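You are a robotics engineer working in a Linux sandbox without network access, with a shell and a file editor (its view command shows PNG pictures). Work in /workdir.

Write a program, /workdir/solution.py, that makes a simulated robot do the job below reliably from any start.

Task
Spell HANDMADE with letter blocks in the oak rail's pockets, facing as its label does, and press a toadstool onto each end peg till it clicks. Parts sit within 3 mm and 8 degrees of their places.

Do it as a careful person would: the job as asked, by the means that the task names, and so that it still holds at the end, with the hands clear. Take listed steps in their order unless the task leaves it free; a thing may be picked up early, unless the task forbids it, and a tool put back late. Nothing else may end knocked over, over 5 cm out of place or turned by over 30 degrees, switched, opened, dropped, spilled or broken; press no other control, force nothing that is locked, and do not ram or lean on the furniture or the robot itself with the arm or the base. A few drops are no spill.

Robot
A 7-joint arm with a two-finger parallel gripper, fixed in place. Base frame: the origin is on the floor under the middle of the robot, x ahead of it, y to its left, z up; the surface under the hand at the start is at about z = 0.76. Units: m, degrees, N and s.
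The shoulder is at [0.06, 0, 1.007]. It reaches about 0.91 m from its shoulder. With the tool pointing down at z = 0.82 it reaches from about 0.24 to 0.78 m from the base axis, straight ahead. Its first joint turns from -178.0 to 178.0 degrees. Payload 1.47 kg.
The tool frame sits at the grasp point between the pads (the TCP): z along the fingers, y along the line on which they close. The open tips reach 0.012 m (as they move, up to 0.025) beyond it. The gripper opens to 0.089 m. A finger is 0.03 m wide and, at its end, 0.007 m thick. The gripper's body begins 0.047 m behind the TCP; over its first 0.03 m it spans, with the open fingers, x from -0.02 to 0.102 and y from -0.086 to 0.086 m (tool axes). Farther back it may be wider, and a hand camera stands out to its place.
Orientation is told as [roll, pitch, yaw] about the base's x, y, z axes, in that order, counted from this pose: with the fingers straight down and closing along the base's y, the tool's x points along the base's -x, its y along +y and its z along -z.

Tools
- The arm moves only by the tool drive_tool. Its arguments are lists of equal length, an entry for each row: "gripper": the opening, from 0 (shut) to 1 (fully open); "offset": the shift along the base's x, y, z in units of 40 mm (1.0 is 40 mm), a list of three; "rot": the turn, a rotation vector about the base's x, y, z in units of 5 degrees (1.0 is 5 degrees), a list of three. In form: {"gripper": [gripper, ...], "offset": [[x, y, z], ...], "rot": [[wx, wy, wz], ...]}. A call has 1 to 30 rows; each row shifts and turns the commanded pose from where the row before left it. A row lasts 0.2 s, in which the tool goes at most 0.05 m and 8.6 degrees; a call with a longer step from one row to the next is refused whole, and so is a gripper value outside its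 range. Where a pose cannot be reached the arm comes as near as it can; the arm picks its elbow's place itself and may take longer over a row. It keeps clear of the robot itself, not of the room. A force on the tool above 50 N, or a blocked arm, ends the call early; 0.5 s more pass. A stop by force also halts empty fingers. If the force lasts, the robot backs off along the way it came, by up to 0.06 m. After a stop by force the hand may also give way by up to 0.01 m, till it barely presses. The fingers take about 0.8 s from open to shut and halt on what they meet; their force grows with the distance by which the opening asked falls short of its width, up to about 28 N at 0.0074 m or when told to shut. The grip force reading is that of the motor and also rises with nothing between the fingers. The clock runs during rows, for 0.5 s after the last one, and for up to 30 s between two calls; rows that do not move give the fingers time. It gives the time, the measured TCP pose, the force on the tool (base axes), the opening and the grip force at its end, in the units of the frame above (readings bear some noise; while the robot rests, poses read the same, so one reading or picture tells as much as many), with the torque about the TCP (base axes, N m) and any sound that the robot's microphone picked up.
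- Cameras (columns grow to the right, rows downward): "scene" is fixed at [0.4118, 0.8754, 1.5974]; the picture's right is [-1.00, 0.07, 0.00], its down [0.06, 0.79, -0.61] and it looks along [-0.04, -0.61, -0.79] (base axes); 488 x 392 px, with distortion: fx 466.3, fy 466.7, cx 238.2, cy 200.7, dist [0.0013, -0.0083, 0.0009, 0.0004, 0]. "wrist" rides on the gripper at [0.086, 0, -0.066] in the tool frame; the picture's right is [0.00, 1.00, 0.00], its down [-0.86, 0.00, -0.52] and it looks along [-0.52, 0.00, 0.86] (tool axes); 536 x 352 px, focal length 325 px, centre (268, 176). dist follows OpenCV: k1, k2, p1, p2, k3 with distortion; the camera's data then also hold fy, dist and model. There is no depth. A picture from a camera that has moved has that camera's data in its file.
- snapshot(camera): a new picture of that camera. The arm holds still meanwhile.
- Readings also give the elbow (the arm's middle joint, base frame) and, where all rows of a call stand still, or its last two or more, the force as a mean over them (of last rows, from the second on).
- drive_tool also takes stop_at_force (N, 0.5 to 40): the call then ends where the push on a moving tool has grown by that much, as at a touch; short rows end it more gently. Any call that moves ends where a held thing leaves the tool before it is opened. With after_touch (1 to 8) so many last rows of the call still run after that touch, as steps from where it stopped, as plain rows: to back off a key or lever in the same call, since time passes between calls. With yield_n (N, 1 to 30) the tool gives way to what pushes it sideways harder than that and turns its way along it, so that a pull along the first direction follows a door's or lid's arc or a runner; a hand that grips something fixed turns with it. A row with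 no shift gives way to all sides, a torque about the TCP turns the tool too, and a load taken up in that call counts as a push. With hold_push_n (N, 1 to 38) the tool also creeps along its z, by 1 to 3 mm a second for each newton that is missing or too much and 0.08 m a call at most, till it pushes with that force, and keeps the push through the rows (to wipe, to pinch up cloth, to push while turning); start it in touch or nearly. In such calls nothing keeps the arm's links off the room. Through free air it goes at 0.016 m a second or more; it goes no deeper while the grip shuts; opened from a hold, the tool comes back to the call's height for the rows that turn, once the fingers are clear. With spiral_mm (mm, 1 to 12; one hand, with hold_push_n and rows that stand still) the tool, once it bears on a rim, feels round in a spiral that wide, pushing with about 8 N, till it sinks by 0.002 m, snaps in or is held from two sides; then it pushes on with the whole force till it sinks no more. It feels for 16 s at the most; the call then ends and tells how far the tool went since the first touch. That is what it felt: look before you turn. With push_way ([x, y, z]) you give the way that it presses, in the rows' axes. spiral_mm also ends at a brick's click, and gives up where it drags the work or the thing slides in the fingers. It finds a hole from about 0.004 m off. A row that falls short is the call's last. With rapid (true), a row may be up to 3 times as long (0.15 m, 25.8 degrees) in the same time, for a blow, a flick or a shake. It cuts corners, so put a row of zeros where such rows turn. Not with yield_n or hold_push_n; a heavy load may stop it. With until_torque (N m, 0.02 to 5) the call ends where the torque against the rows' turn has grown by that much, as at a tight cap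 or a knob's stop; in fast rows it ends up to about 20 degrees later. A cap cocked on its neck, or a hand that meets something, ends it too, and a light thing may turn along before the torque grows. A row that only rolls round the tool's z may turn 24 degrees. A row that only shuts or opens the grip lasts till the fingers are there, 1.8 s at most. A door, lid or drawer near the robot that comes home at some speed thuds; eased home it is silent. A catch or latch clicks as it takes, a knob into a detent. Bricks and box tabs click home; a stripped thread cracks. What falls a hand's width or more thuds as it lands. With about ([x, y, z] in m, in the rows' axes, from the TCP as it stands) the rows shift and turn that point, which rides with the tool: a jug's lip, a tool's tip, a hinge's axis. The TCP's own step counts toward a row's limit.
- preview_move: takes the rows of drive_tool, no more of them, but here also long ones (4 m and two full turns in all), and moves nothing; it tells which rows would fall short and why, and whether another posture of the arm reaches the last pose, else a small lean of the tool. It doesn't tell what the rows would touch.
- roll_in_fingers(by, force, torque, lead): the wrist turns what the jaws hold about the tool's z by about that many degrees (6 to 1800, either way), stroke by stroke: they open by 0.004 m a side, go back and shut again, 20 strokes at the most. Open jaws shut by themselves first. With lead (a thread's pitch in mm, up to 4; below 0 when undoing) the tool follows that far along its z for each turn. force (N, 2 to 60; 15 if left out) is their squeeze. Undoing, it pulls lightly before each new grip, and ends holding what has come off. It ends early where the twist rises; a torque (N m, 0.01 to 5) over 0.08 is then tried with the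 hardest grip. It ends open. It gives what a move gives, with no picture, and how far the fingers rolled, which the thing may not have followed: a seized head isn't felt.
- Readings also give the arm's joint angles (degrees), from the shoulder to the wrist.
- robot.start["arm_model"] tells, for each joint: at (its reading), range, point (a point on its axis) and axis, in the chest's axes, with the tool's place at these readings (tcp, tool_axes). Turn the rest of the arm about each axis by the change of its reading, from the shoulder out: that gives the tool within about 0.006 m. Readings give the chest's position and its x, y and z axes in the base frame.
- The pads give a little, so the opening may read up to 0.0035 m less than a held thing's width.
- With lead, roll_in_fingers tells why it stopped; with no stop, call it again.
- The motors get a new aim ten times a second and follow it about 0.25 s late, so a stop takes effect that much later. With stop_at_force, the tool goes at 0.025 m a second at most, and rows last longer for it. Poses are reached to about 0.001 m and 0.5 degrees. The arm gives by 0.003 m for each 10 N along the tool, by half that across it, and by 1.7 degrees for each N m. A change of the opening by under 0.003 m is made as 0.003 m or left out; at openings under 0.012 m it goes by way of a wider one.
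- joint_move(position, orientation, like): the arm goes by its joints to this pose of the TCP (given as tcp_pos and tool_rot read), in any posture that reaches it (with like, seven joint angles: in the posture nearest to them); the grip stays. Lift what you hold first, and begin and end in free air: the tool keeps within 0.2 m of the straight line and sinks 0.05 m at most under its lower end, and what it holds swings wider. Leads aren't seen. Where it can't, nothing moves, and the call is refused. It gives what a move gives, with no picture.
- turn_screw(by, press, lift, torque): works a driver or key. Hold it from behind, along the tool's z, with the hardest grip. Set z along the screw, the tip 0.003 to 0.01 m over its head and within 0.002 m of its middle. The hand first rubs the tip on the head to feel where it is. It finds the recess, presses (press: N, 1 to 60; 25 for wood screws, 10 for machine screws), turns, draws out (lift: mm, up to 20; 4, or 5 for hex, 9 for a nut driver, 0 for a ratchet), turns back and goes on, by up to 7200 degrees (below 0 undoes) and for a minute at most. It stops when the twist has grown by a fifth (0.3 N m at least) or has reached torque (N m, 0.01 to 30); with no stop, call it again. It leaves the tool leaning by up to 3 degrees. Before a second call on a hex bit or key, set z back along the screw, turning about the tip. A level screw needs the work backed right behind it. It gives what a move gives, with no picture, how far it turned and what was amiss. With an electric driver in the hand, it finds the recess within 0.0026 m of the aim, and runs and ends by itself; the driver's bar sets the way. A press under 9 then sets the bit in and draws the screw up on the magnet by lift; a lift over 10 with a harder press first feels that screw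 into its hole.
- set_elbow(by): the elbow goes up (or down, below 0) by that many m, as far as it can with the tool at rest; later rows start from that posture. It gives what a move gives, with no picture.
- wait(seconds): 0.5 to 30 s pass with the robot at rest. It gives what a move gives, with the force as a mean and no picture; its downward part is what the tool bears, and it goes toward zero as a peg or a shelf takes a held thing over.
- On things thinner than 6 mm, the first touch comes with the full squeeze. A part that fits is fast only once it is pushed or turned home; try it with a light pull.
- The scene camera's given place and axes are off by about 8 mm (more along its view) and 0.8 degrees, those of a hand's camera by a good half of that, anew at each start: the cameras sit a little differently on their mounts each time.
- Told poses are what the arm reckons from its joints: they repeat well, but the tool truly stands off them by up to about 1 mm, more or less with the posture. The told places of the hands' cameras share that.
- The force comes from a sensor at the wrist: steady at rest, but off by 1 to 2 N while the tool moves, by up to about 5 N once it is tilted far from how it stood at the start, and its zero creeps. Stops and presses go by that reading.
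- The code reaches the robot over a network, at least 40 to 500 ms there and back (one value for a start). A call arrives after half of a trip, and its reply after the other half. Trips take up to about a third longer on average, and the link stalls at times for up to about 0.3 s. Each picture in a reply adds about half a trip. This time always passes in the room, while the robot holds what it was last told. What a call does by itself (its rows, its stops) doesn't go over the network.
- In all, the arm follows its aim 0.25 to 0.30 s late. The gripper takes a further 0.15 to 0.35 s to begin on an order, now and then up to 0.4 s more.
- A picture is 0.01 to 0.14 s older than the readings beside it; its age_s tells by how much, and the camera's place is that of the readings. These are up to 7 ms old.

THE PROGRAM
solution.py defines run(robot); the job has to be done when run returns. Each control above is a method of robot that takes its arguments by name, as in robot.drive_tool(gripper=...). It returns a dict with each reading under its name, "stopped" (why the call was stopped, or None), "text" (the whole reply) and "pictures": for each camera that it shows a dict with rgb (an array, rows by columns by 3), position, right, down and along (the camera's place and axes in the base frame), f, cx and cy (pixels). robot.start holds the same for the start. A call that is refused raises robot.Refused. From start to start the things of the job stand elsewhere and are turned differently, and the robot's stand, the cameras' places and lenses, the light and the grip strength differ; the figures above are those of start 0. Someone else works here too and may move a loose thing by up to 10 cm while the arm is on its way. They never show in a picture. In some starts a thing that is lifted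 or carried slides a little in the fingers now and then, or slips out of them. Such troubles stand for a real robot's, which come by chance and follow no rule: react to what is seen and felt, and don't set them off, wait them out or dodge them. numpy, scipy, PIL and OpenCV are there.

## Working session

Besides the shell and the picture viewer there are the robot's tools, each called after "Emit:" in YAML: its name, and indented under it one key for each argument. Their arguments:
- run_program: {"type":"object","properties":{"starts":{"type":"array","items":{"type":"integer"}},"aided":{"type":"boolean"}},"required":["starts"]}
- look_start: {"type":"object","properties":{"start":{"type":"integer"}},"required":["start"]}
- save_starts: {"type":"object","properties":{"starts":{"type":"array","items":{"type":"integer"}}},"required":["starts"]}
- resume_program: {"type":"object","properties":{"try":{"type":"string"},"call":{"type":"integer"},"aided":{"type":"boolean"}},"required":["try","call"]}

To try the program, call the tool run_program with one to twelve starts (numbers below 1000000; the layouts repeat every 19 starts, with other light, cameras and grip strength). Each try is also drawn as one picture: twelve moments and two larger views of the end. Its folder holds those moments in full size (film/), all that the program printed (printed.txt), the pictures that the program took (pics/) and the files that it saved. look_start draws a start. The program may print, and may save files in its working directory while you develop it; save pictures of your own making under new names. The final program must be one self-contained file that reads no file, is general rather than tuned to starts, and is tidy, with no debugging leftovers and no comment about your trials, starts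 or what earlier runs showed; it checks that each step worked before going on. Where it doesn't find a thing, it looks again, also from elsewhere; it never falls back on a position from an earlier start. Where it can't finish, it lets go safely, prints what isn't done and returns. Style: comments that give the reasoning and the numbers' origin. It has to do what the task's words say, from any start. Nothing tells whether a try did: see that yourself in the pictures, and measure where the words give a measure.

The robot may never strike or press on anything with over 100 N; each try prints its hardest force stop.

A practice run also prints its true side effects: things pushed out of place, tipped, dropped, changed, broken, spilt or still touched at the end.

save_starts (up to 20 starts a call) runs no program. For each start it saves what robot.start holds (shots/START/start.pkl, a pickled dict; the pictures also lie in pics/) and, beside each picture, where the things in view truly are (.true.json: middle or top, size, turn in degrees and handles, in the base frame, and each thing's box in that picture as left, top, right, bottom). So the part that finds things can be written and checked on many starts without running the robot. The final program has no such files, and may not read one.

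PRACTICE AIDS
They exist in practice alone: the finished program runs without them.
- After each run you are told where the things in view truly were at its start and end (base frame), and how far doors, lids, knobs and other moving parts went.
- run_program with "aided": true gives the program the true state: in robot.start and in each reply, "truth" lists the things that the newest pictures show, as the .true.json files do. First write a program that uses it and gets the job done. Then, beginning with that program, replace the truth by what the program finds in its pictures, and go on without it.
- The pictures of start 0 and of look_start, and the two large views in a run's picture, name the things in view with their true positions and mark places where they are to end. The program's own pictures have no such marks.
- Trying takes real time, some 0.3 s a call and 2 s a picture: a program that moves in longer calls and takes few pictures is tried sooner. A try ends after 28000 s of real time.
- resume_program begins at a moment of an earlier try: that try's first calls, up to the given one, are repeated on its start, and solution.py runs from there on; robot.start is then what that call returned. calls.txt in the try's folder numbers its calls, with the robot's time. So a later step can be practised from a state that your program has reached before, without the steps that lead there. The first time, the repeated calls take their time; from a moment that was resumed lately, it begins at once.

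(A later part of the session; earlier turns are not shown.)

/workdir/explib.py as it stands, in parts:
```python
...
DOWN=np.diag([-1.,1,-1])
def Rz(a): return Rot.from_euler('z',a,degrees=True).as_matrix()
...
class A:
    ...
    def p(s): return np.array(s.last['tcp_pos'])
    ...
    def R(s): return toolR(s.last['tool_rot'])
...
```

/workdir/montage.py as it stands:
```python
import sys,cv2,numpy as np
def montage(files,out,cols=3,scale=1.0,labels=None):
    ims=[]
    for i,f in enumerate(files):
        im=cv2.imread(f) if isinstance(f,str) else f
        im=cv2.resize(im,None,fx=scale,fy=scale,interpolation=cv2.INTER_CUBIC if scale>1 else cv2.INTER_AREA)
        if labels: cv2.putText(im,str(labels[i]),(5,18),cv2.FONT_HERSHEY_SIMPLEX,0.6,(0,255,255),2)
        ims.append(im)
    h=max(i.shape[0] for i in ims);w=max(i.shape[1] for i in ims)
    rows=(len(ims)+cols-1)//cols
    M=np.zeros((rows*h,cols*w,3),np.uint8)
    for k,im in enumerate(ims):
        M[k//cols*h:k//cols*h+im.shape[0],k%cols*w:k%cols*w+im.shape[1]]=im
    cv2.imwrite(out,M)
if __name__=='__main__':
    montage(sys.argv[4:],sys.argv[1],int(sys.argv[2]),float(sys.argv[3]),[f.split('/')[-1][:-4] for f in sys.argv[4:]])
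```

Emit:
run_program:
  starts: [0]
  aided: true

```text
start 0: the program ran to its end; ended at 37 s after 31 calls; force stops 0; side effects: none; picture: runs/003_start0/film.png
truly, at the start (base frame, m): oak sign rail middle [0.551, 0.368, 0.785], turned -47.0 degrees; red letter block middle [0.736, 0.315, 0.785], turned -21.0 degrees; blue letter block middle [0.255, 0.438, 0.785], turned -85.0 degrees; green letter block middle [0.425, 0.37, 0.785], turned 87.0 degrees; orange letter block middle [0.62, 0.19, 0.785], turned 12.0 degrees; purple letter block middle [0.353, 0.416, 0.785], turned 47.0 degrees; blue letter block middle [0.644, 0.134, 0.785], turned -9.0 degrees; orange letter block middle [0.466, 0.276, 0.785], turned -148.0 degrees; pink letter block middle [0.67, 0.372, 0.785], turned 8.0 degrees; wooden toadstool middle [0.248, 0.615, 0.783], turned -46.0 degrees; wooden toadstool middle [0.767, 0.122, 0.783], turned 44.0 degrees; black letter block middle [0.254, 0.523, 0.785], turned -39.0 degrees; teal letter block middle [0.403, 0.297, 0.785], turned -65.0 degrees; bag of carded blue buttons middle [0.445, 0.693, 0.765], turned -50.0 degrees; bag of carded green buttons middle [0.535, 0.585, 0.765], turned -31.0 degrees
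truly, at the end (base frame, m): oak sign rail middle [0.551, 0.368, 0.785], turned -47.0 degrees; red letter block middle [0.736, 0.315, 0.785], turned -21.0 degrees; blue letter block middle [0.255, 0.438, 0.785], turned -85.0 degrees; green letter block middle [0.425, 0.372, 0.785], turned 87.0 degrees; orange letter block middle [0.62, 0.19, 0.785], turned 12.0 degrees; purple letter block middle [0.353, 0.416, 0.785], turned 47.0 degrees; blue letter block middle [0.644, 0.134, 0.785], turned -9.0 degrees; orange letter block middle [0.466, 0.276, 0.785], turned -148.0 degrees; pink letter block middle [0.67, 0.372, 0.785], turned 8.0 degrees; wooden toadstool middle [0.248, 0.615, 0.783], turned -46.0 degrees; wooden toadstool middle [0.767, 0.122, 0.783], turned 44.0 degrees; black letter block middle [0.254, 0.523, 0.785], turned -39.0 degrees; bag of carded blue buttons middle [0.445, 0.693, 0.765], turned -50.0 degrees; bag of carded red buttons middle [0.42, 0.81, 0.765], turned -41.0 degrees; bag of carded green buttons middle [0.535, 0.585, 0.765], turned -31.0 degrees; teal letter block middle [0.403, 0.297, 0.785], turned -65.0 degrees
e arm is stretched; short by 0.223 m and 0.0 degrees; no clear posture reaches the last pose from here)', 'truth': [{'name': 'oak sign rail', 'centre': [0.551, 0.368, 0.785], 'size': [0.46, 0.07, 0.051], 'yaw': -47.0, 'tilt': 0, 'foot_top_z': [0.76, 0.811]}, {'name': 'red letter block', 'centre': [0.736, 0.315, 0.785], 'size': [0.034, 0.022, 0.05], 'yaw': -21.0, 'tilt': 0, 'foot_top_z': [0.76, 0.81]}, {'name': 'blue letter block', 'centre': [0.255, 0.438, 0.785], 'size': [0.034, 0.022, 0.05], 'yaw': -85.0, 'tilt': 0, 'foot_top_z': [0.76, 0.81]}, {'name': 'green letter block', 'centre': [0.425, 0.372, 0.785], 'size': [0.034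, 0.022, 0.05], 'yaw': 87.0, 'tilt': 0, 'foot_top_z': [0.76, 0.81]}, {'name': 'orange letter block', 'centre': [0.62, 0.19, 0.785], 'size': [0.034, 0.022, 0.05], 'yaw': 12.0, 'tilt': 0, 'foot_top_z': [0.76, 0.81]}, {'name': 'purple letter block', 'centre': [0.353, 0.416, 0.785], 'size': [0.034, 0.022, 0.05], 'yaw': 47.0, 'tilt': 0, 'foot_top_z': [0.76, 0.81]}, {'name': 'blue letter block', 'centre': [0.644, 0.134, 0.785], 'size': [0.034, 0.022, 0.05], 'yaw': -9.0, 'tilt': 0, 'foot_top_z': [0.76, 0.81]}, {'name': 'orange letter block', 'centre': [0.466, 0.276, 0.785], 'size': [0.034, 0.022, 0.05], 'yaw': -148.0, 'tilt': 0, 'foot_top_z': [0.76, 0.81]}, {'name': 'pink letter block', 'centre': [0.67, 0.372, 0.785], 'size': [0.034, 0.022, 0.05], 'yaw': 8.0, 'tilt': 0, 'foot_top_z': [0.76, 0.81]}, {'name': 'wooden toadstool', 'centre': [0.248, 0.615, 0.783], 'size': [0.038, 0.038, 0.047], 'yaw': -46.0, 'tilt': 0, 'foot_top_z': [0.76, 0.807]}, {'name': 'wooden toadstool', 'centre': [0.767, 0.122, 0.783], 'size': [0.038, 0.038, 0.047], 'yaw': 44.0, 'tilt': 0, 'foot_top_z': [0.76, 0.807]}, {'name': 'black letter block', 'centre': [0.254, 0.523, 0.785], 'size': [0.034, 0.022, 0.05], 'yaw': -39.0, 'tilt': 0, 'foot_top_z': [0.76, 0.81]}, {'name': 'bag of carded blue buttons', 'centre': [0.445, 0.693, 0.765], 'size': [0.09, 0.14, 0.01], 'yaw': -50.0, 'tilt': 0, 'foot_top_z': [0.76, 0.77]}, {'name': 'bag of carded red buttons', 'centre': [0.42, 0.81, 0.765], 'size': [0.09, 0.14, 0.01], 'yaw': -41.0, 'tilt': 0, 'foot_top_z': [0.76, 0.77]}, {'name': 'bag of carded green buttons', 'centre': [0.535, 0.585, 0.765], 'size': [0.09, 0.14, 0.01], 'yaw': -31.0, 'tilt': 0, 'foot_top_z': [0.76, 0.77]}, {'name': 'teal letter block', 'centre': [0.403, 0.297, 0.785], 'size': [0.034, 0.022, 0.05], 'yaw':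 -65.0, 'tilt': 0, 'foot_top_z': [0.76, 0.81]}], 'pictures': {}}
```

```bash
cd /workdir; ls runs/003_start0 runs/003_start0/pics | tr '\n' ' '; cut -c1-330 runs/003_start0/printed.txt; cat runs/003_start0/calls.txt | head -8 | cut -c1-200
```

```text
runs/003_start0: b1.pkl b2.pkl b3.pkl b4.pkl b4s.pkl calls.txt closed.pkl film film.png label.pkl over.pkl pics printed.txt r1.pkl r2.pkl r3.pkl r4.pkl solution.py t1.pkl t2.pkl  runs/003_start0/pics: 000_scene.json 000_scene.png 000_wrist.json 000_wrist.png 002_wrist.json 002_wrist.png 004_wrist.json 004_wrist.png 007_wrist.json 007_wrist.png 009_wrist.json 009_wrist.png 011_wrist.json 011_wrist.png 014_wrist.json 014_wrist.png 016_wrist.json 016_wrist.png 019_wrist.json 019_wrist.png 021_wrist.json 021_wrist.png 023_wrist.json 023_wrist.png 024_scene.json 024_scene.png 030_wrist.json 030_wrist.png 033_wrist.json 033_wrist.png 035_wrist.json 035_wrist.png <class 'list'> [{'name': 'oak sign rail', 'centre': [0.551, 0.368, 0.785], 'size': [0.46, 0.07, 0.051], 'yaw': -47.0, 'tilt': 0, 'foot_top_z': [0.76, 0.811]}, {'name': 'red letter block', 'centre': [0.736, 0.315, 0.785], 'size': [0.034, 0.022, 0.05], 'yaw': -21.0, 'tilt': 0, 'foot_top_z': [0.76, 0.81]}, {'name': 'blue letter blo
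move->[0.5144 0.3339 1.05  ] t 2.2 [0.5139, 0.3341, 1.0505] [0.0, -0.1, 13.1] F [0.0, -0.1, -0.2] w 0.0889 0.0 q [43.7, 17.4, -9.1, 81.2, 2.7, 81.4, -158.5] None [] real 1.2
time: 2.2
tcp_pos: [0.5139, 0.3341, 1.0505]
tool_rot: [0.0, -0.1, 13.1]
wrist_force: [0.0, -0.1, -0.2]
torque: [0.01, 0.01, 0.0]
gripper_width: 0.0889
gripper_force: 0.0
joint angles: [43.7, 17.4, -9.1, 81.2, 2.7, 81.4, -158.5]
elbow: [0.165, 0.089, 1.271]
joints allow a turn about the tool's z of: [360.0, -20.0]
chest position: [0.0, 0.0, 1.0071]
chest axes: [[1.0, 0.0, 0.0], [0.0, 1.0, 0.0], [0.0, 0.0, 1.0]]
snap over ['stopped', 'text', 'taken', 'truth', 'pictures'] real 1.0
move->[0.4632 0.2862 0.9   ] t 4.0 [0.4634, 0.2855, 0.9002] [-0.1, -15.1, 23.1] F [0.1, 0.1, 0.2] w 0.0889 0.0 q [43.7, 0.8, -7.6, 132.7, -6.4, 32.0, -161.9] None [] real 1.0
move->[0.6192 0.2949 0.88  ] t 7.2 [0.6202, 0.2956, 0.879] [-0.1, 0.4, -47.2] F [0.0, 0.2, -0.5] w 0.0889 0.1 q [40.0, 37.9, -17.0, 79.7, 11.9, 64.3, -111.7] None [] real 1.7
move->[0.6874 0.2217 0.85  ] t 8.6 [0.6872, 0.2219, 0.8507] [0.2, 0.0, -47.0] F [0.1, -0.2, 0.3] w 0.0889 0.0 q [31.1, 47.0, -18.4, 69.6, 14.9, 65.4, -120.9] None [] real 0.8
move->[0.4146 0.5143 0.88  ] t 11.6 [0.4153, 0.5139, 0.8808] [0.2, -0.5, -47.0] F [0.7, 0.3, 0.0] w 0.0889 0.0 q [64.9, 35.2, -12.5, 83.1, 7.5, 62.5, -81.9] None [] real 1.5
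move->[0.4146 0.5143 0.85  ] t 14.2 [0.4142, 0.5145, 0.8498] [-0.3, 0.1, 13.0] F [0.0, -0.1, 0.2] w 0.0889 0.1 q [58.1, 36.8, -3.4, 84.8, 2.2, 58.7, -138.8] None [] real 1.4
move->[0.425 0.37  0.88 ] t 18.3 [0.4246, 0.3705, 0.8807] [0.1, 0.4, -93.0] F [-0.3, -0.1, -0.2] w 0.0488 0.0 q [67.5, 16.0, -23.7, 113.3, 8.3, 52.0, -47.5] None [] real 2.2
move->[0.425 0.37  0.812] t 19.7 [0.4255, 0.3689, 0.8109] [0.0, 0.3, -92.9] F [0.4, 0.1, 0.1] w 0.0488 0.1 q [65.1, 22.9, -20.9, 116.4, 12.1, 42.5, -50.4] None [] real 0.7
grip t 21.3 [0.4255, 0.3692, 0.8114] [0.0, 0.3, -92.8] F [0.0, -0.2, 0.4] w 0.022 27.8 q [65.1, 22.8, -20.9, 116.4, 12.1, 42.5, -50.4] None [] real 1.3
move->[0.425 0.37  0.88 ] t 22.7 [0.4248, 0.37, 0.8805] [0.1, 0.3, -92.8] F [-0.1, 0.1, -0.2] w 0.022 27.8 q [68.9, 16.1, -25.2, 113.3, 8.8, 52.1, -48.0] None [] real 1.6
move->[0.425 0.37  0.81 ] t 26.4 [0.4246, 0.3695, 0.8204] [0.0, 0.3, -92.9] F [-0.3, -0.3, 1.3] w 0.022 27.5 q [66.6, 22.0, -22.5, 116.2, 12.1, 43.8, -50.3] stopped in row 2: the force on the tool changed by as much as was asked; the commanded pose now lies on the row's line, as far along as the tool got [] real 3.7
time: 26.4
tcp_pos: [0.4246, 0.3695, 0.8204]
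tool_rot: [0.0, 0.3, -92.9]
wrist_force: [-0.3, -0.3, 1.3]
torque: [-0.06, 0.03, -0.01]
gripper_width: 0.022
gripper_force: 27.5
joint angles: [66.6, 22.0, -22.5, 116.2, 12.1, 43.8, -50.3]
elbow: [0.1401, 0.134, 1.2609]
joints allow a turn about the tool's z of: [250.0, -140.0]
chest position: [0.0, 0.0, 1.0071]
chest axes: [[1.0, 0.0, 0.0], [0.0, 1.0, 0.0], [0.0, 0.0, 1.0]]
stopped in row 2: the force on the tool changed by as much as was asked; the commanded pose now lies on the row's line, as far along as the tool got
grip t 27.9 [0.4244, 0.3705, 0.8204] [0.0, 0.2, -92.9] F [0.1, 0.0, 0.3] w 0.0488 0.0 q [66.6, 22.1, -22.4, 116.0, 12.2, 43.9, -50.2] None [] real 1.5
move->[0.425 0.37  0.9  ] t 28.9 [0.425, 0.3696, 0.8993] [0.0, 0.2, -92.9] F [0.3, -0.4, -0.5] w 0.0488 0.0 q [67.1, 14.3, -23.4, 111.9, 7.1, 54.9, -46.8] None [] real 0.7
move->[0.248 0.615 0.88 ] t 31.8 [0.249, 0.6155, 0.8803] [-0.2, -0.1, -20.0] F [0.0, -0.1, 0.1] w 0.0889 0.1 q [75.0, 39.1, -2.9, 75.8, 1.9, 65.3, -88.1] None [] real 2.2
move->[0.188 0.635 0.84 ] t 34.1 [0.189, 0.6344, 0.8397] [0.2, -14.8, -20.1] F [0.4, 0.1, 0.2] w 0.0889 0.0 q [89.3, 45.5, -9.1, 72.9, -8.8, 65.4, -73.4] None [] real 1.4
move->[0.248 0.615 0.95 ] t 36.5 [0.2455, 0.6153, 0.9499] [0.1, -0.5, -19.8] F [0.4, -0.1, 0.3] w 0.0 22.6 q [75.7, 36.3, -3.5, 69.0, 1.6, 74.7, -87.8] None [] real 1.4
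{'stopped': None, 'text': 'would fall short: row 1, 2 (row 1: the arm is stretched; short by 0.223 m and 0.0 degrees; no clear posture reaches the last pose from here)', 'would fall short': 'row 1, 2 (row 1: the arm is stretched; short by 0.223 m and 0.0 degrees; no clear posture reaches the last pose from here)', 'truth': [{'na
1 2.2 s drive_tool
2 2.3 s snapshot
3 4.0 s drive_tool
4 4.1 s snapshot
5 7.2 s drive_tool
6 7.3 s snapshot
7 8.6 s drive_tool
8 8.7 s snapshot
```

```bash
cd /workdir && cat > mp.py <<'E'
import sys,pickle,cv2
from montage import montage
def load(f):
    r=pickle.load(open(f,'rb')); return list(r['pictures'].values())[0]
if __name__=='__main__':
    d=sys.argv[1]; names=sys.argv[4:]
    montage([load(f'{d}/{n}.pkl')['rgb'][:,:,::-1].copy() for n in names],'v/a.png',int(sys.argv[2]),float(sys.argv[3]),names)
E
python3 mp.py runs/003_start0 2 1.7 over label r1 r2 r3 r4; cp v/a.png v/b.png;  python3 mp.py runs/003_start0 3 1.2 b1 b2 b3 b4 b4s t1 t2 closed; python3 -c "
import pickle;r=pickle.load(open('runs/003_start0/b4.pkl','rb'));print(r['text'],r['taken']); print({k:v for k,v in r['pictures']['wrist'].items() if k!='rgb'}); print([t for t in r['truth'] if 'green l' in t['name']])"
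```

```text
taken 
{'position': array([0.4278, 0.4558, 0.9474]), 'right': array([ 0.9988, -0.0489,  0.0012]), 'down': array([-0.0427, -0.8576,  0.5126]), 'along': array([-0.0241, -0.512 , -0.8586]), 'f': 325.1, 'cx': 268.0, 'cy': 176.0, 'age_s': 0.042}
[{'name': 'green letter block', 'centre': [0.425, 0.371, 0.845], 'size': [0.034, 0.022, 0.05], 'yaw': 87.0, 'tilt': 1, 'foot_top_z': [0.82, 0.87]}]
```

View /workdir/v/b.png

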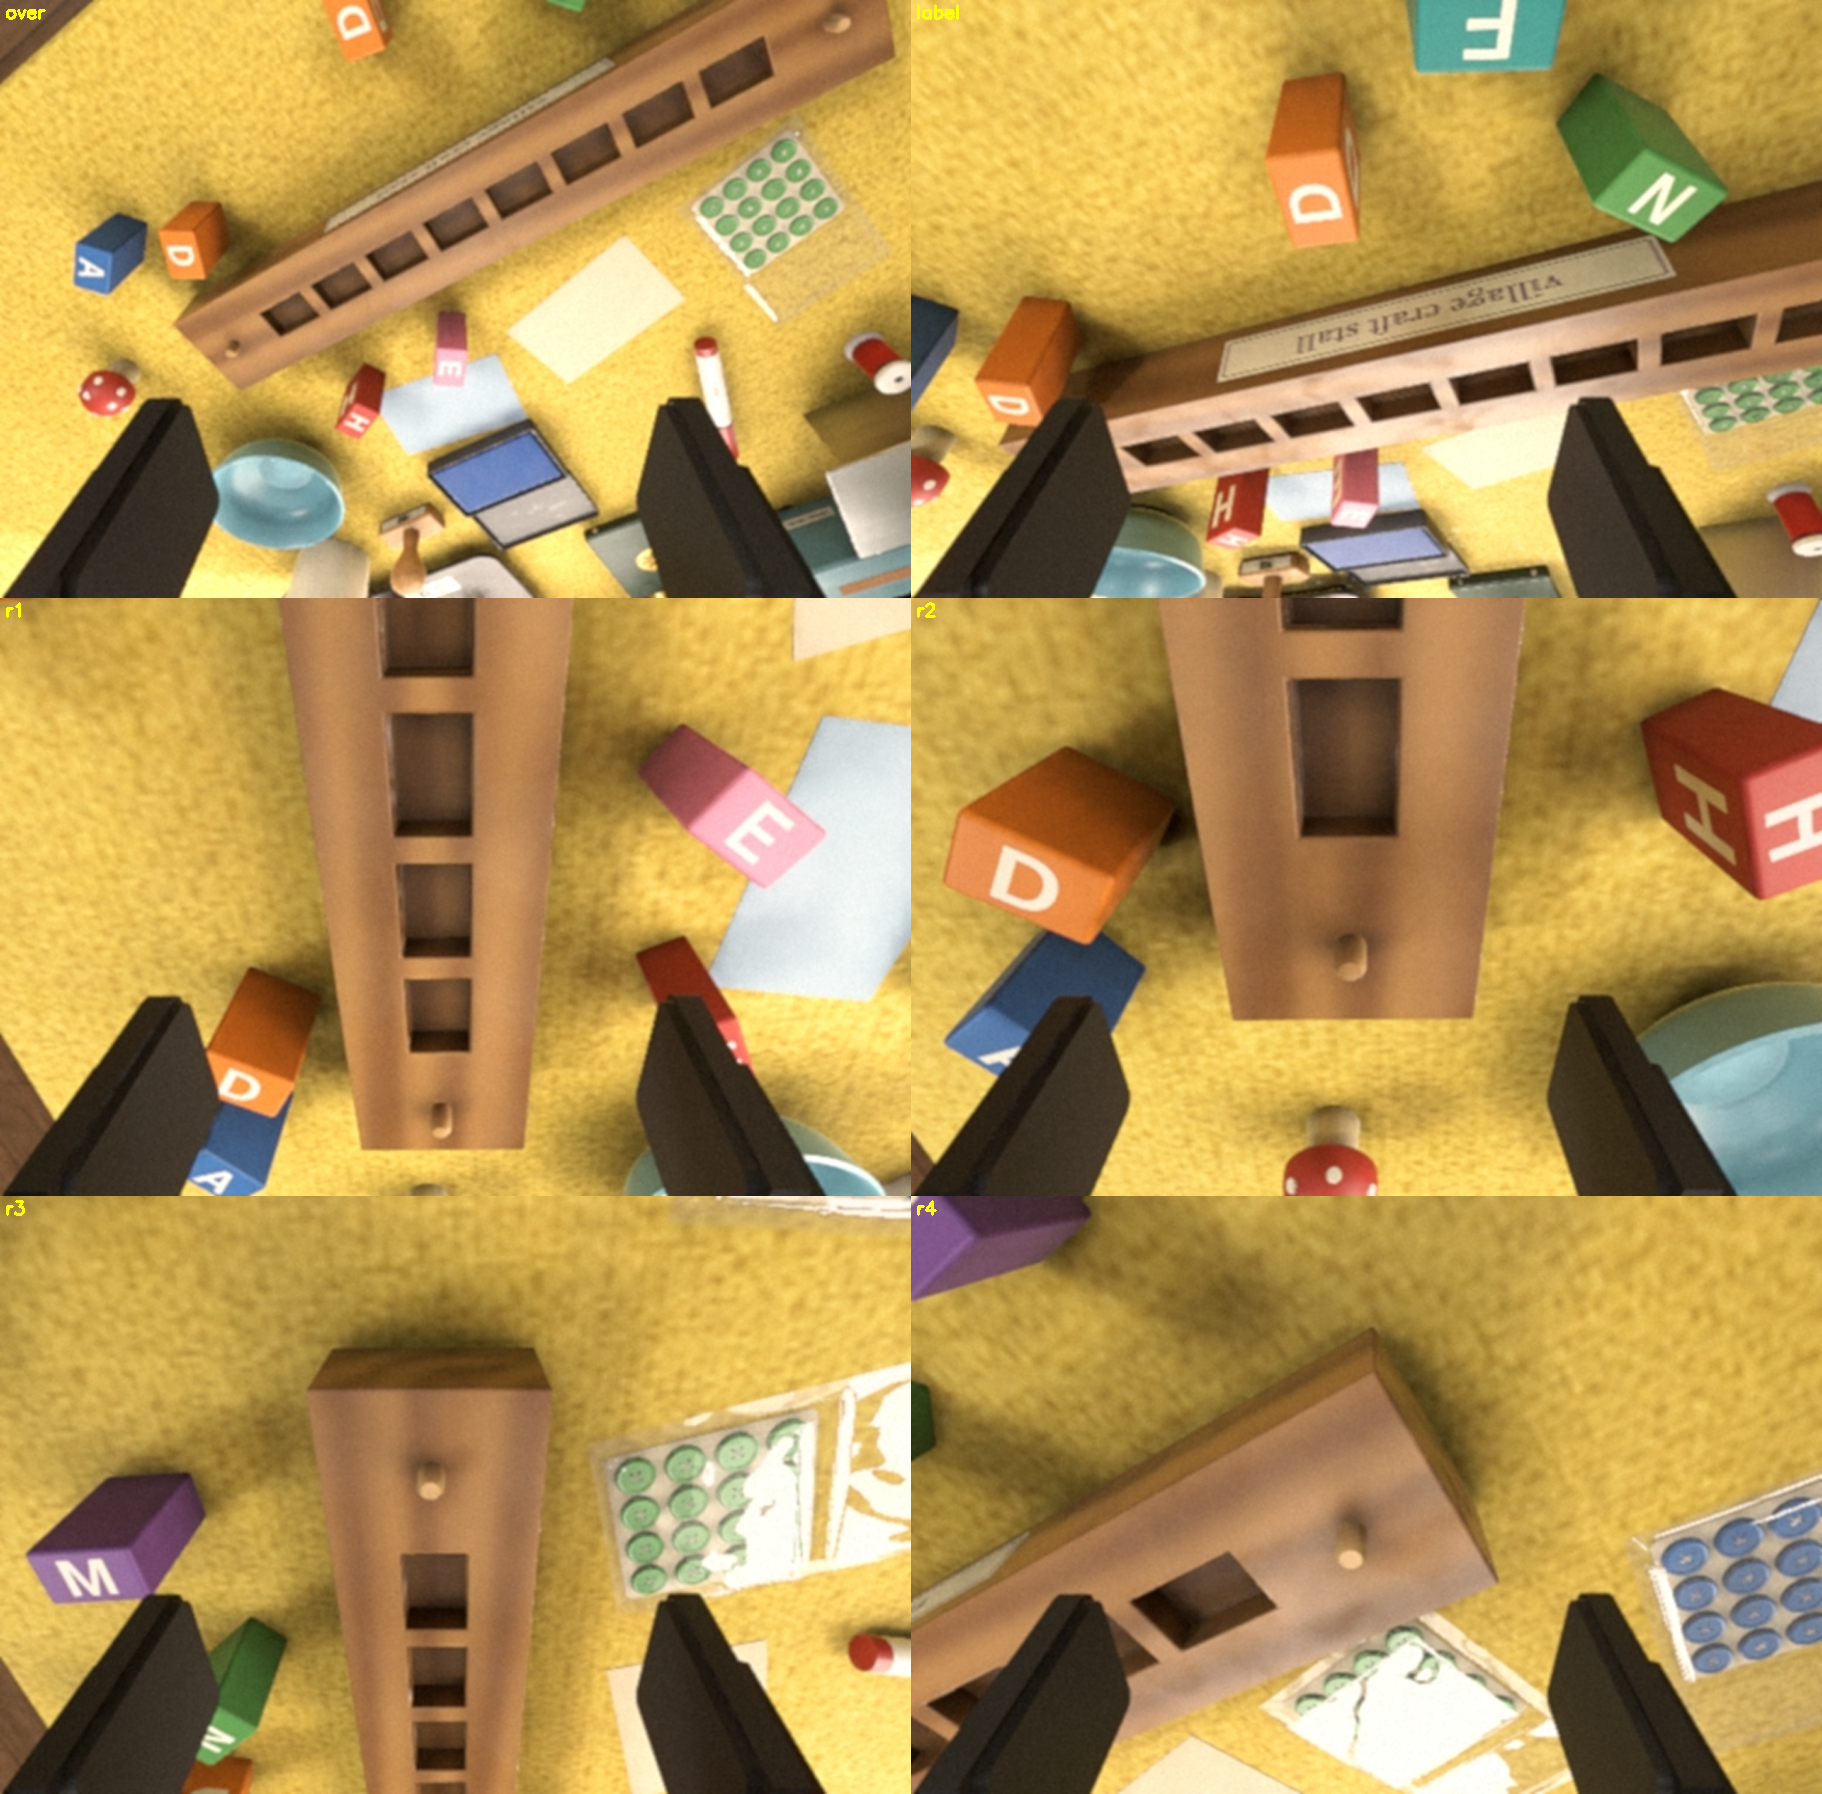

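View /workdir/v/a.png

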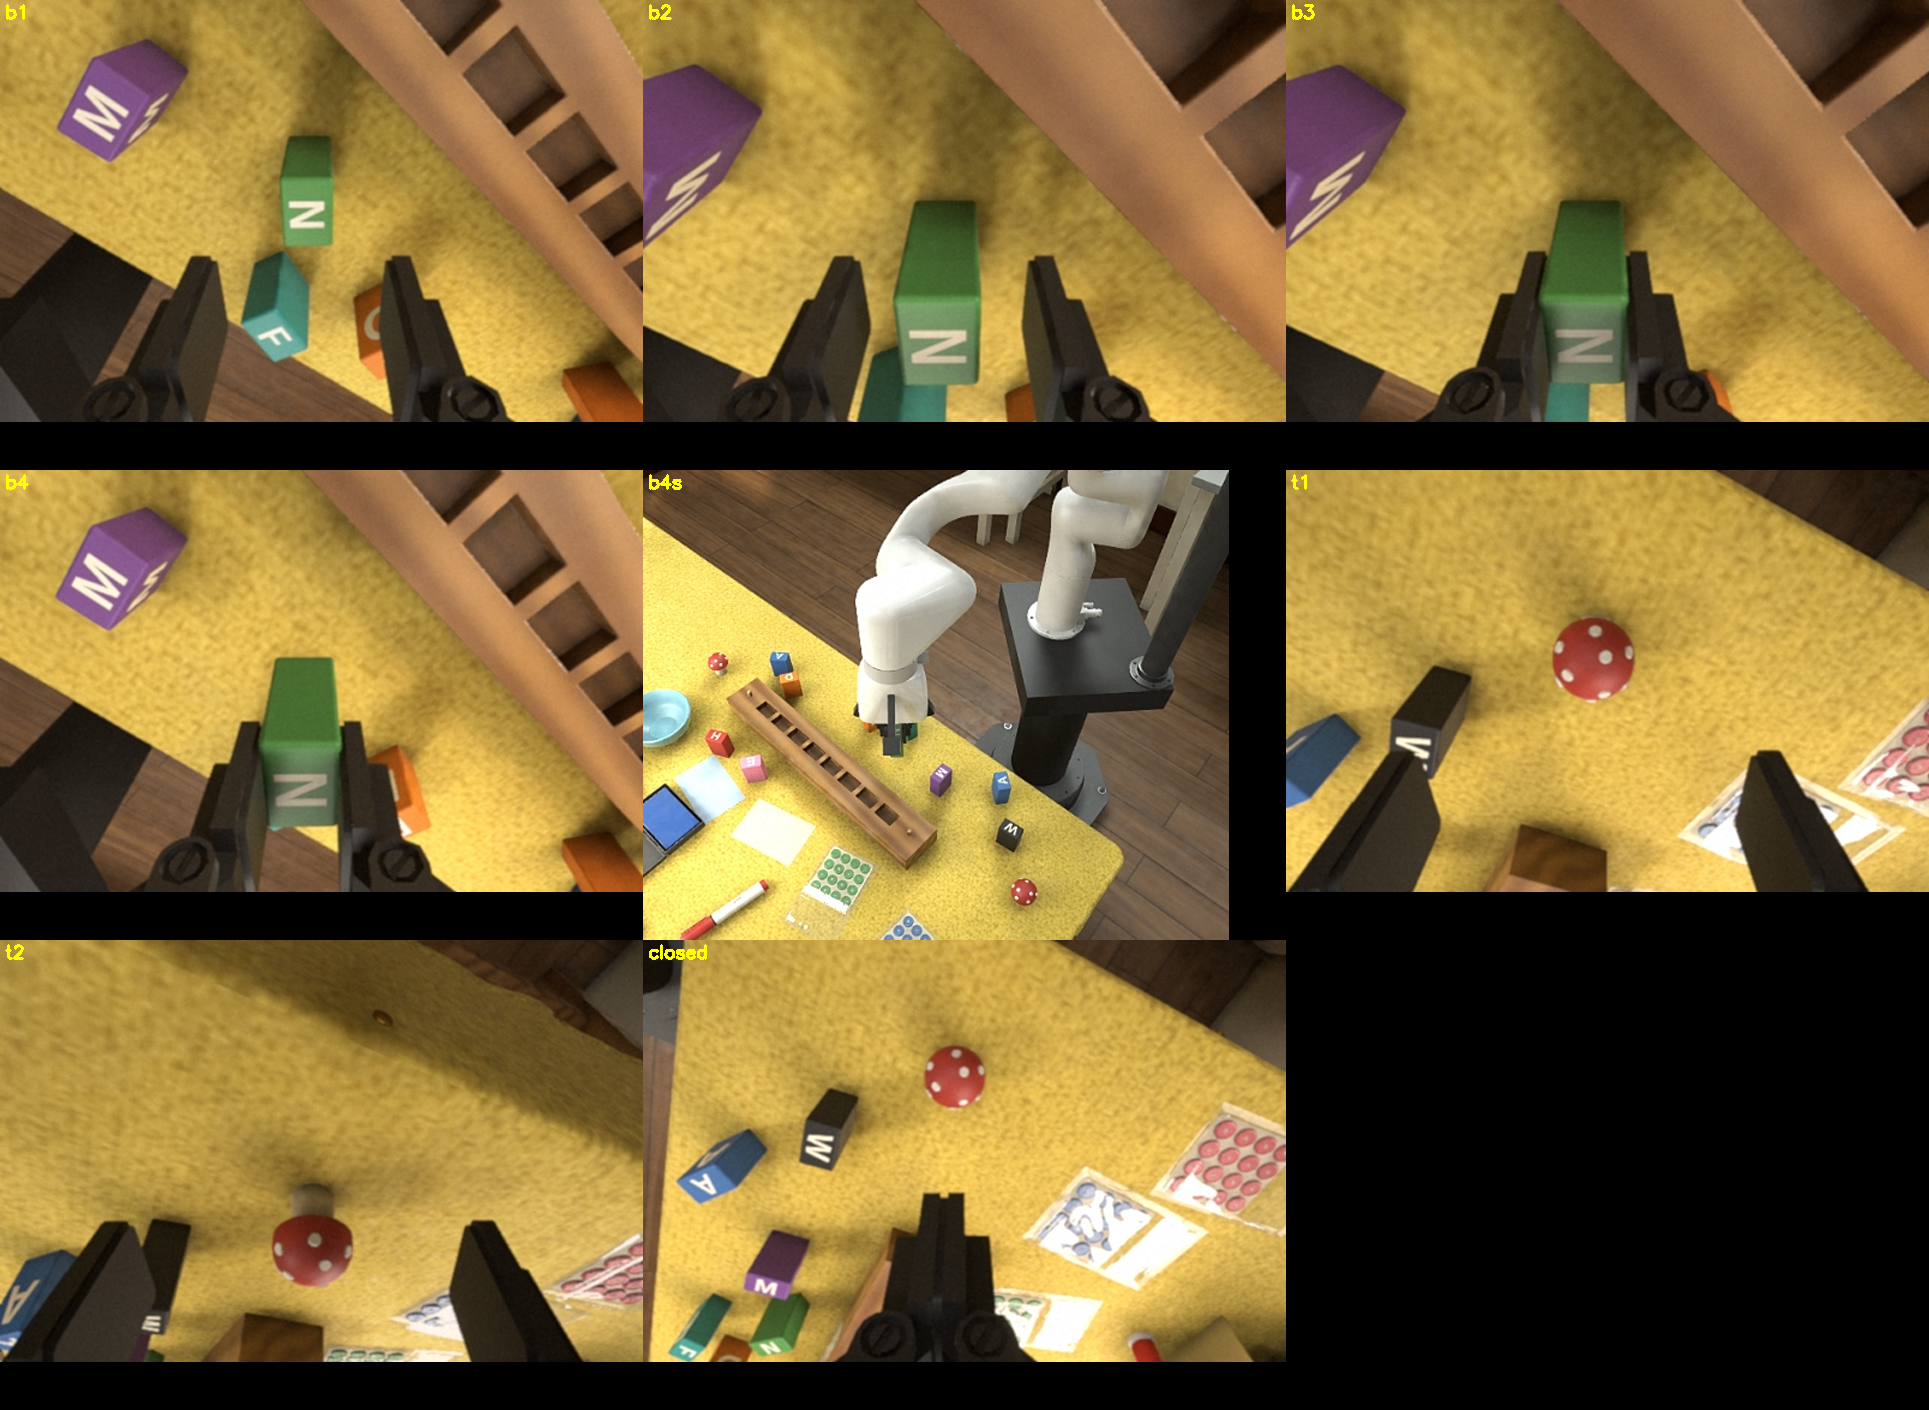

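```bash
cd /workdir && cat > geo.py <<'E'
import numpy as np, cv2, pickle
from scipy.spatial.transform import Rotation as Rot
from scipy.optimize import least_squares
from scipy.ndimage import map_coordinates
from explib import Rz,Ry,Rx,DOWN
from mp import load
class V:
    def __init__(s,p):
        s.R=np.array([p['right'],p['down'],p['along']]).T; u,_,vt=np.linalg.svd(s.R); s.R=u@vt
        s.t=np.array(p['position']); s.f=p['f']; s.c=np.array([p['cx'],p['cy']]); s.rgb=p['rgb']
        s.im=cv2.GaussianBlur(s.rgb.astype(np.float32),(0,0),0.7)
    def proj(s,P,d=np.zeros(6)):
        q=((P-s.t)@s.R-d[:3])@Rot.from_rotvec(d[3:]).as_matrix()
        return s.f*q[...,:2]/q[...,2:]+s.c
    def samp(s,uv):
        return np.stack([map_coordinates(s.im[:,:,k],[uv[...,1],uv[...,0]],order=1,mode='nearest') for k in range(3)],-1)
E
cat > t1.py <<'E'
from geo import *
d='runs/003_start0/'
vs=[V(load(d+n+'.pkl')) for n in 'over label r1 r2 r3 r4'.split()]
c=np.array([0.551,0.368,0]);R=Rz(-47)
xs=np.arange(-0.25,0.25,0.0003);ys=np.arange(0.045,-0.045,-0.0003)
X,Y=np.meshgrid(xs,ys)
out=[]
for v in vs:
    P=np.stack([X,Y,X*0+0.796],-1)@R.T+c
    uv=v.proj(P).astype(np.float32)
    im=cv2.remap(v.rgb,uv[...,0],uv[...,1],cv2.INTER_LINEAR)
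    for x in np.arange(-0.24,0.25,0.02): cv2.line(im,(int((x+.25)/.0003),0),(int((x+.25)/.0003),20 if abs(x)>1e-3 else 50),(0,0,255),1)
    out.append(im[:,:,::-1])
cv2.imwrite('v/a.png',np.vstack([out[i] for i in (0,2,3,4)]))
E
python3 t1.py
```

```text
(no output)
```

View /workdir/v/a.png

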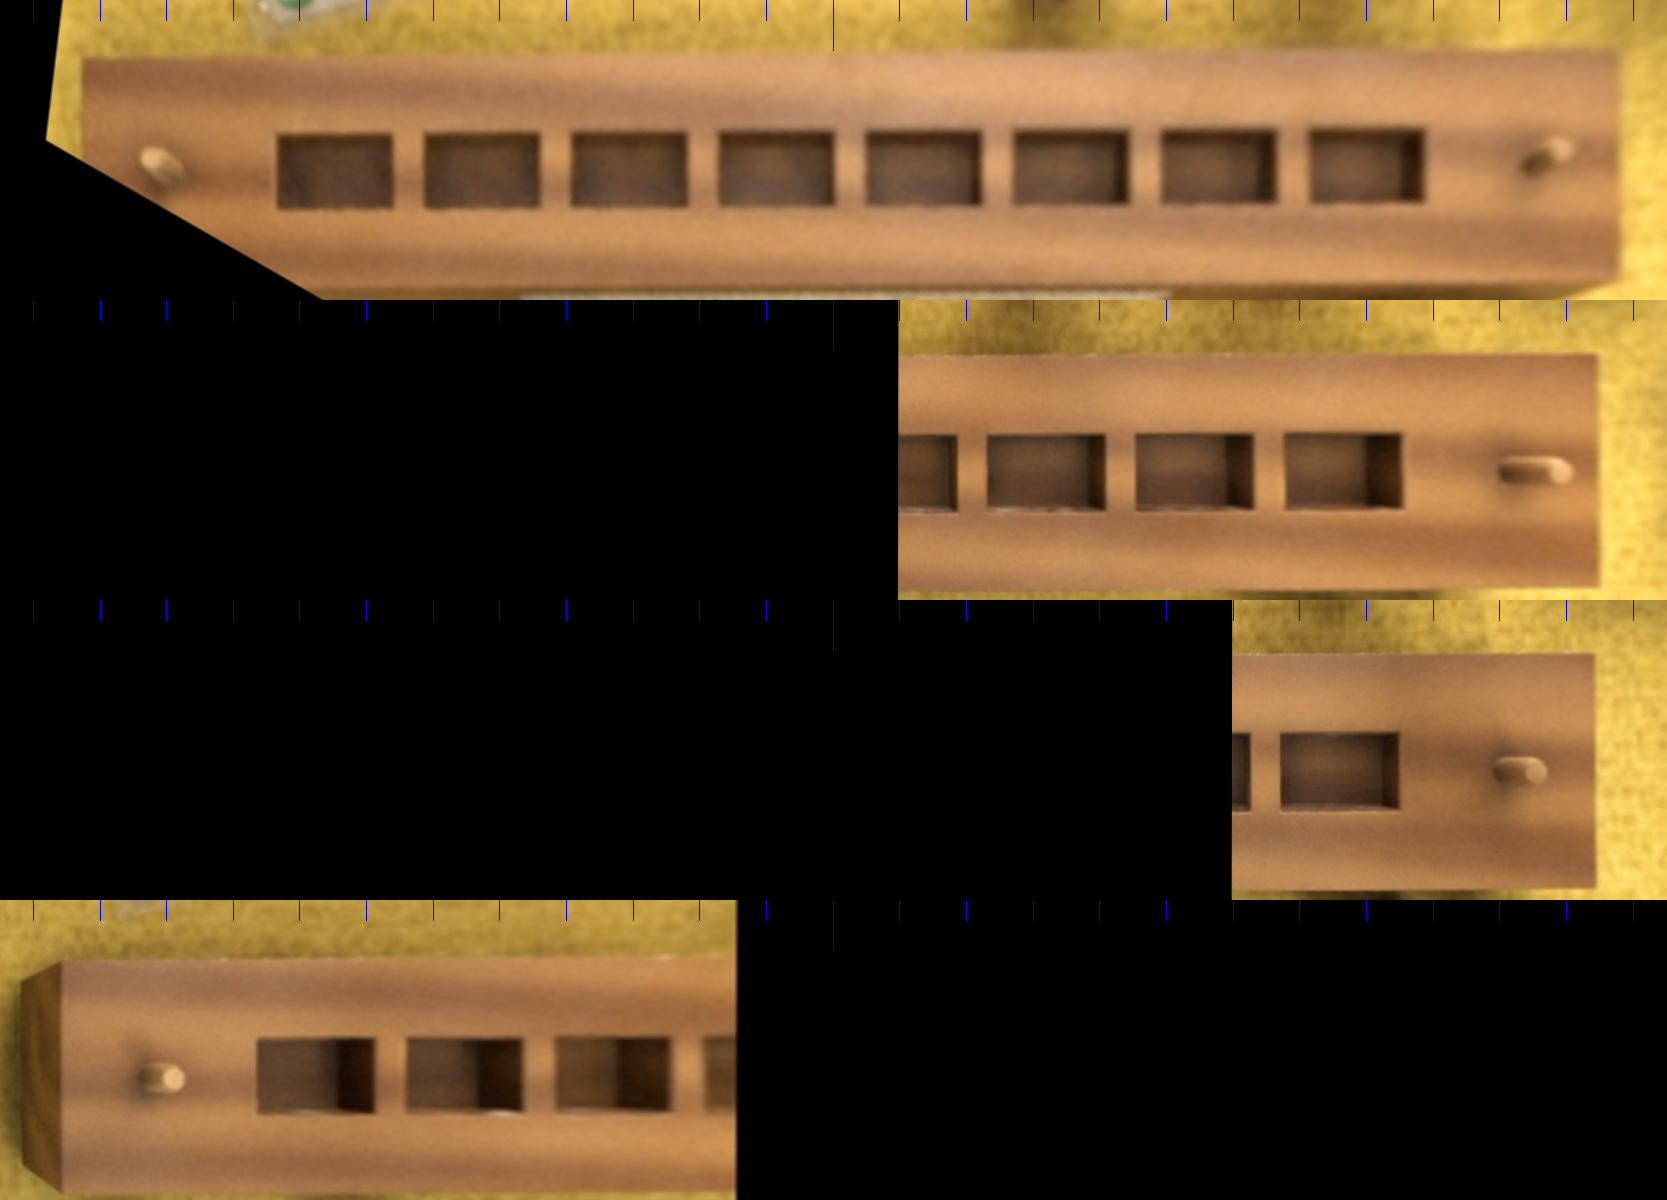

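```bash
mkdir -p /workdir/src && cd /workdir && cat > src/a_head.py <<'E'
import base64
import itertools
import zlib

import cv2
import numpy as np
from scipy.spatial.transform import Rotation

# ---------------------------------------------------------------- geometry helpers

UP = np.array([0.0, 0.0, 1.0])
DOWN = np.diag([-1.0, 1.0, -1.0])   # tool axes at roll = pitch = yaw = 0


def turn(vector):
    """Rotation matrix of a rotation vector given in degrees."""
    return cv2.Rodrigues(np.radians(np.asarray(vector, float)))[0]


def turn_of(matrix):
    return Rotation.from_matrix(matrix).as_rotvec(degrees=True)


def rot_x(angle):
    return turn([angle, 0, 0])


def rot_y(angle):
    return turn([0, angle, 0])


def rot_z(angle):
    return turn([0, 0, angle])


def pose(axes=np.eye(3), place=(0, 0, 0)):
    matrix = np.eye(4)
    matrix[:3, :3], matrix[:3, 3] = axes, place
    return matrix


def inverse(frame):
    return pose(frame[:3, :3].T, -frame[:3, :3].T @ frame[:3, 3])


def apply(frame, points):
    return np.asarray(points, float) @ frame[:3, :3].T + frame[:3, 3]


def shifted(frame, by):
    return pose(frame[:3, :3], frame[:3, 3] + by)


def norm(vector):
    return float(np.linalg.norm(vector))


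def unit(vectors):
    return vectors / np.maximum(np.linalg.norm(vectors, axis=-1, keepdims=True), 1e-12)


def heading(vector):
    return float(np.degrees(np.arctan2(vector[1], vector[0])))


def angle_between(a, b):
    return float(np.degrees(np.arccos(np.clip(unit(a) @ unit(b), -1, 1))))


def levelling(axis, goal):
    """The shortest turn that takes one direction into another."""
    return turn(unit(np.cross(axis, goal)) * angle_between(axis, goal))


E
cat > src/b_arm.py <<'E'
# ---------------------------------------------------------------- the arm

FULL_OPENING = 0.089
ROW_SHIFT, ROW_TURN = 0.045, 8.0   # a little under the limits of a row (0.05 m, 8.6 degrees)


class Arm:
    """Moves the tool and keeps track of the pose that it was last told."""

    def __init__(self, robot):
        self.robot = robot
        self.reply = robot.start
        self.aim = self.tool
        self.opening = FULL_OPENING
        self.heard = ""
        # Link lengths from the arm's own model: points 1, 3, 5 are shoulder, elbow and wrist.
        model = robot.start["arm_model"]
        points, last_axis = np.array(model["point"]), np.array(model["axis"][6])
        self.shoulder = points[1] + robot.start["chest position"]
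        self.stretch = norm(points[3] - points[1]) + norm(points[5] - points[3])
        hand = np.array(model["tcp"]) - points[5]
        self.hand_length = abs(hand @ last_axis)
        self.hand_offset = norm(np.cross(hand, last_axis))

    @property
    def tool(self):
        axes = Rotation.from_euler("xyz", self.reply["tool_rot"], degrees=True).as_matrix()
        return pose(axes @ DOWN, self.reply["tcp_pos"])

    @property
    def width(self):
        return self.reply["gripper_width"]

    @property
    def force(self):
        return np.array(self.reply["wrist_force"])

    def polar(self, frame):
        """A pose as radius, bearing, height, lean (2) and twist about the shoulder's axis.

        The last joint has its stops where the twist is 0 or -360, so paths that are
        straight in these numbers neither cross the stops nor cut in toward the base."""
        offset = frame[:3, 3] - self.shoulder
        bearing = heading(offset)
        axes = rot_z(-bearing) @ frame[:3, :3]
        lean = levelling(-UP, axes[:, 2])
        twist = heading((lean.T @ axes @ DOWN)[:, 0]) % 360 - 360
        return np.array([norm(offset[:2]), bearing, frame[2, 3], *turn_of(lean)[:2], twist])

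    def from_polar(self, numbers):
        radius, bearing, height, lean_x, lean_y, twist = numbers
        place = self.shoulder * [1, 1, 0] + rot_z(bearing) @ [radius, 0, height]
        return pose(rot_z(bearing) @ turn([lean_x, lean_y, 0]) @ rot_z(twist) @ DOWN, place)

    def slack(self, frame):
        """Distance from the shoulder to the wrist, and how much of the stretch that leaves."""
        along = frame[:3, 2]
        flange = frame[:3, 3] - self.hand_length * along - self.shoulder
        axial = flange @ along
        span = np.hypot(axial, norm(flange - axial * along) - self.hand_offset)
        return span, self.stretch - span

    def reaches(self, frame, spare=0.008):
        span, left = self.slack(frame)
        radius, _, _, _, _, twist = self.polar(frame)
        return left > spare and span > 0.19 and radius > 0.2 and -338 < twist < -22

    def rows(self, frames, start=None, step=ROW_SHIFT):
        """Rows that lead through the given poses."""
        offsets, turns = [], []
        here = self.aim if start is None else start
        for goal in frames:
            a, b = self.polar(here), self.polar(goal)
            count = max(1, int(norm(goal[:3, 3] - here[:3, 3]) / step))
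            while True:
                way = [here] + [self.from_polar(a + (b - a) * k / count) for k in range(1, count)] + [goal]
                shifts = [q[:3, 3] - p[:3, 3] for p, q in zip(way, way[1:])]
                spins = [turn_of(q[:3, :3] @ p[:3, :3].T) for p, q in zip(way, way[1:])]
                if max(map(norm, shifts)) <= step and max(map(norm, spins)) <= ROW_TURN:
                    break
                count += 1
            offsets += [(shift / 0.04).tolist() for shift in shifts]
            turns += [(spin / 5).tolist() for spin in spins]
            here = goal
        return offsets, turns

    def drive(self, offsets, turns, **options):
        grip = [float(np.clip(self.opening / FULL_OPENING, 0, 1))] * len(offsets)
        self.reply = self.robot.drive_tool(gripper=grip, offset=offsets, rot=turns, **options)
        self.heard += self.reply["text"]
        return self.reply["stopped"]

    def go(self, *frames, opening=None, step=ROW_SHIFT, rest=0, **options):
        """Move through the poses; returns None, or why the move ended early."""
        if opening is not None:
            self.opening = opening
        offsets, turns = self.rows(frames, step=step)
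        offsets += [[0, 0, 0]] * rest
        turns += [[0, 0, 0]] * rest
        for first in range(0, len(offsets), 30):
            stopped = self.drive(offsets[first:first + 30], turns[first:first + 30], **options)
            if stopped:
                self.aim = self.tool
                return stopped
        self.aim = frames[-1]
        return None

    def grip(self, opening):
        self.opening = opening
        self.drive([[0, 0, 0]], [[0, 0, 0]])


def camera_aim(target, bearing, pitch, distance):
    """Tool pose that puts the target in the middle of the wrist picture.

    The camera looks toward `bearing`, `pitch` degrees off straight down. On the tool it
    sits at (0.086, 0, -0.066) and looks 31.2 degrees off the fingers."""
    axes = rot_z(bearing) @ DOWN @ rot_y(31.2 - pitch)
    sight = axes @ [-0.518, 0, 0.855]
    return pose(axes, np.asarray(target) - distance * sight - axes @ [0.086, 0, -0.066])


E
cat > exp_survey.py <<'E'
import pickle,time
def run(robot):
    arm=Arm(robot)
    print(arm.shoulder,arm.stretch,arm.hand_length,arm.hand_offset)
    rail=[t for t in robot.start['truth'] if 'rail' in t['name']][0]
    F=pose(rot_z(rail['yaw']),[*rail['centre'][:2],0.76]); ry=rail['yaw']
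    log=[]
    def show(tag,goal):
        e=arm.tool[:3,3]-goal[:3,3]; w=turn_of(arm.tool[:3,:3]@goal[:3,:3].T)
        print(tag,arm.reply['time'],'err',np.round(e*1000,1),np.round(w,2),'polar',np.round(arm.polar(goal),2),'slack %.3f'%arm.slack(goal)[1],arm.reply['joint angles'],arm.reply['stopped'])
    def look(tag,x,y,z,b,pitch,d):
        tg=apply(F,[x,y,z])
        best=None
        for dp in (0,10,-10,20):
          for db in (0,15,-15,30,-30):
            for side in (0,10,20,30):
                T=camera_aim(tg,ry+b+db,pitch+dp,d)
                az=heading(tg-arm.shoulder)
                L=pose(turn(rot_z(az)@[0,-side,0]))
                T=pose(place=tg)@L@pose(place=-tg)@T
                c=abs(dp)+abs(db)+side*0.8
                if arm.reaches(T,0.015) and (best is None or c<best[0]): best=(c,T)
        if best is None: print(tag,'none'); return
        T=best[1]
        s=arm.go(T,rest=1); show(tag+' c%d'%best[0],T)
        r=robot.snapshot(camera='wrist'); log.append((tag,r['pictures']['wrist'],r['truth'],arm.tool))
    look('s0',0.30,-0.04,0.04,0,28,0.36)
    look('s1',0.05,-0.04,0.04,0,28,0.36)
    look('s2',-0.22,-0.04,0.04,0,28,0.36)
    look('c0',-0.12,0,0.036,0,31,0.19)
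    look('label',0,-0.035,0.02,50,40,0.26)
    look('c1',0.14,0,0.036,0,31,0.19)
    look('c2',0.14,0,0.036,-90,25,0.24)
    look('s3',0.22,-0.04,0.04,-180,28,0.36)
    look('s4',-0.05,-0.04,0.04,-180,28,0.36)
    look('s5',-0.30,-0.04,0.04,-180,28,0.36)
    look('c3',-0.14,0,0.036,-180,31,0.19)
    T=arm.aim
    for k in range(2):
        arm.reply=robot.wait(seconds=0.5); show('wait',T)
    for k in range(4):
        e=T[:3,3]-arm.tool[:3,3]; w=turn_of(T[:3,:3]@arm.tool[:3,:3].T)
        arm.drive([(e/0.04).tolist()],[(w/5).tolist()]); show('fix',T)
    pickle.dump((robot.start['pictures'],robot.start['truth'],log),open('survey.pkl','wb'))
E
cat src/a_head.py src/b_arm.py exp_survey.py > solution.py
```

```text
(no output)
```

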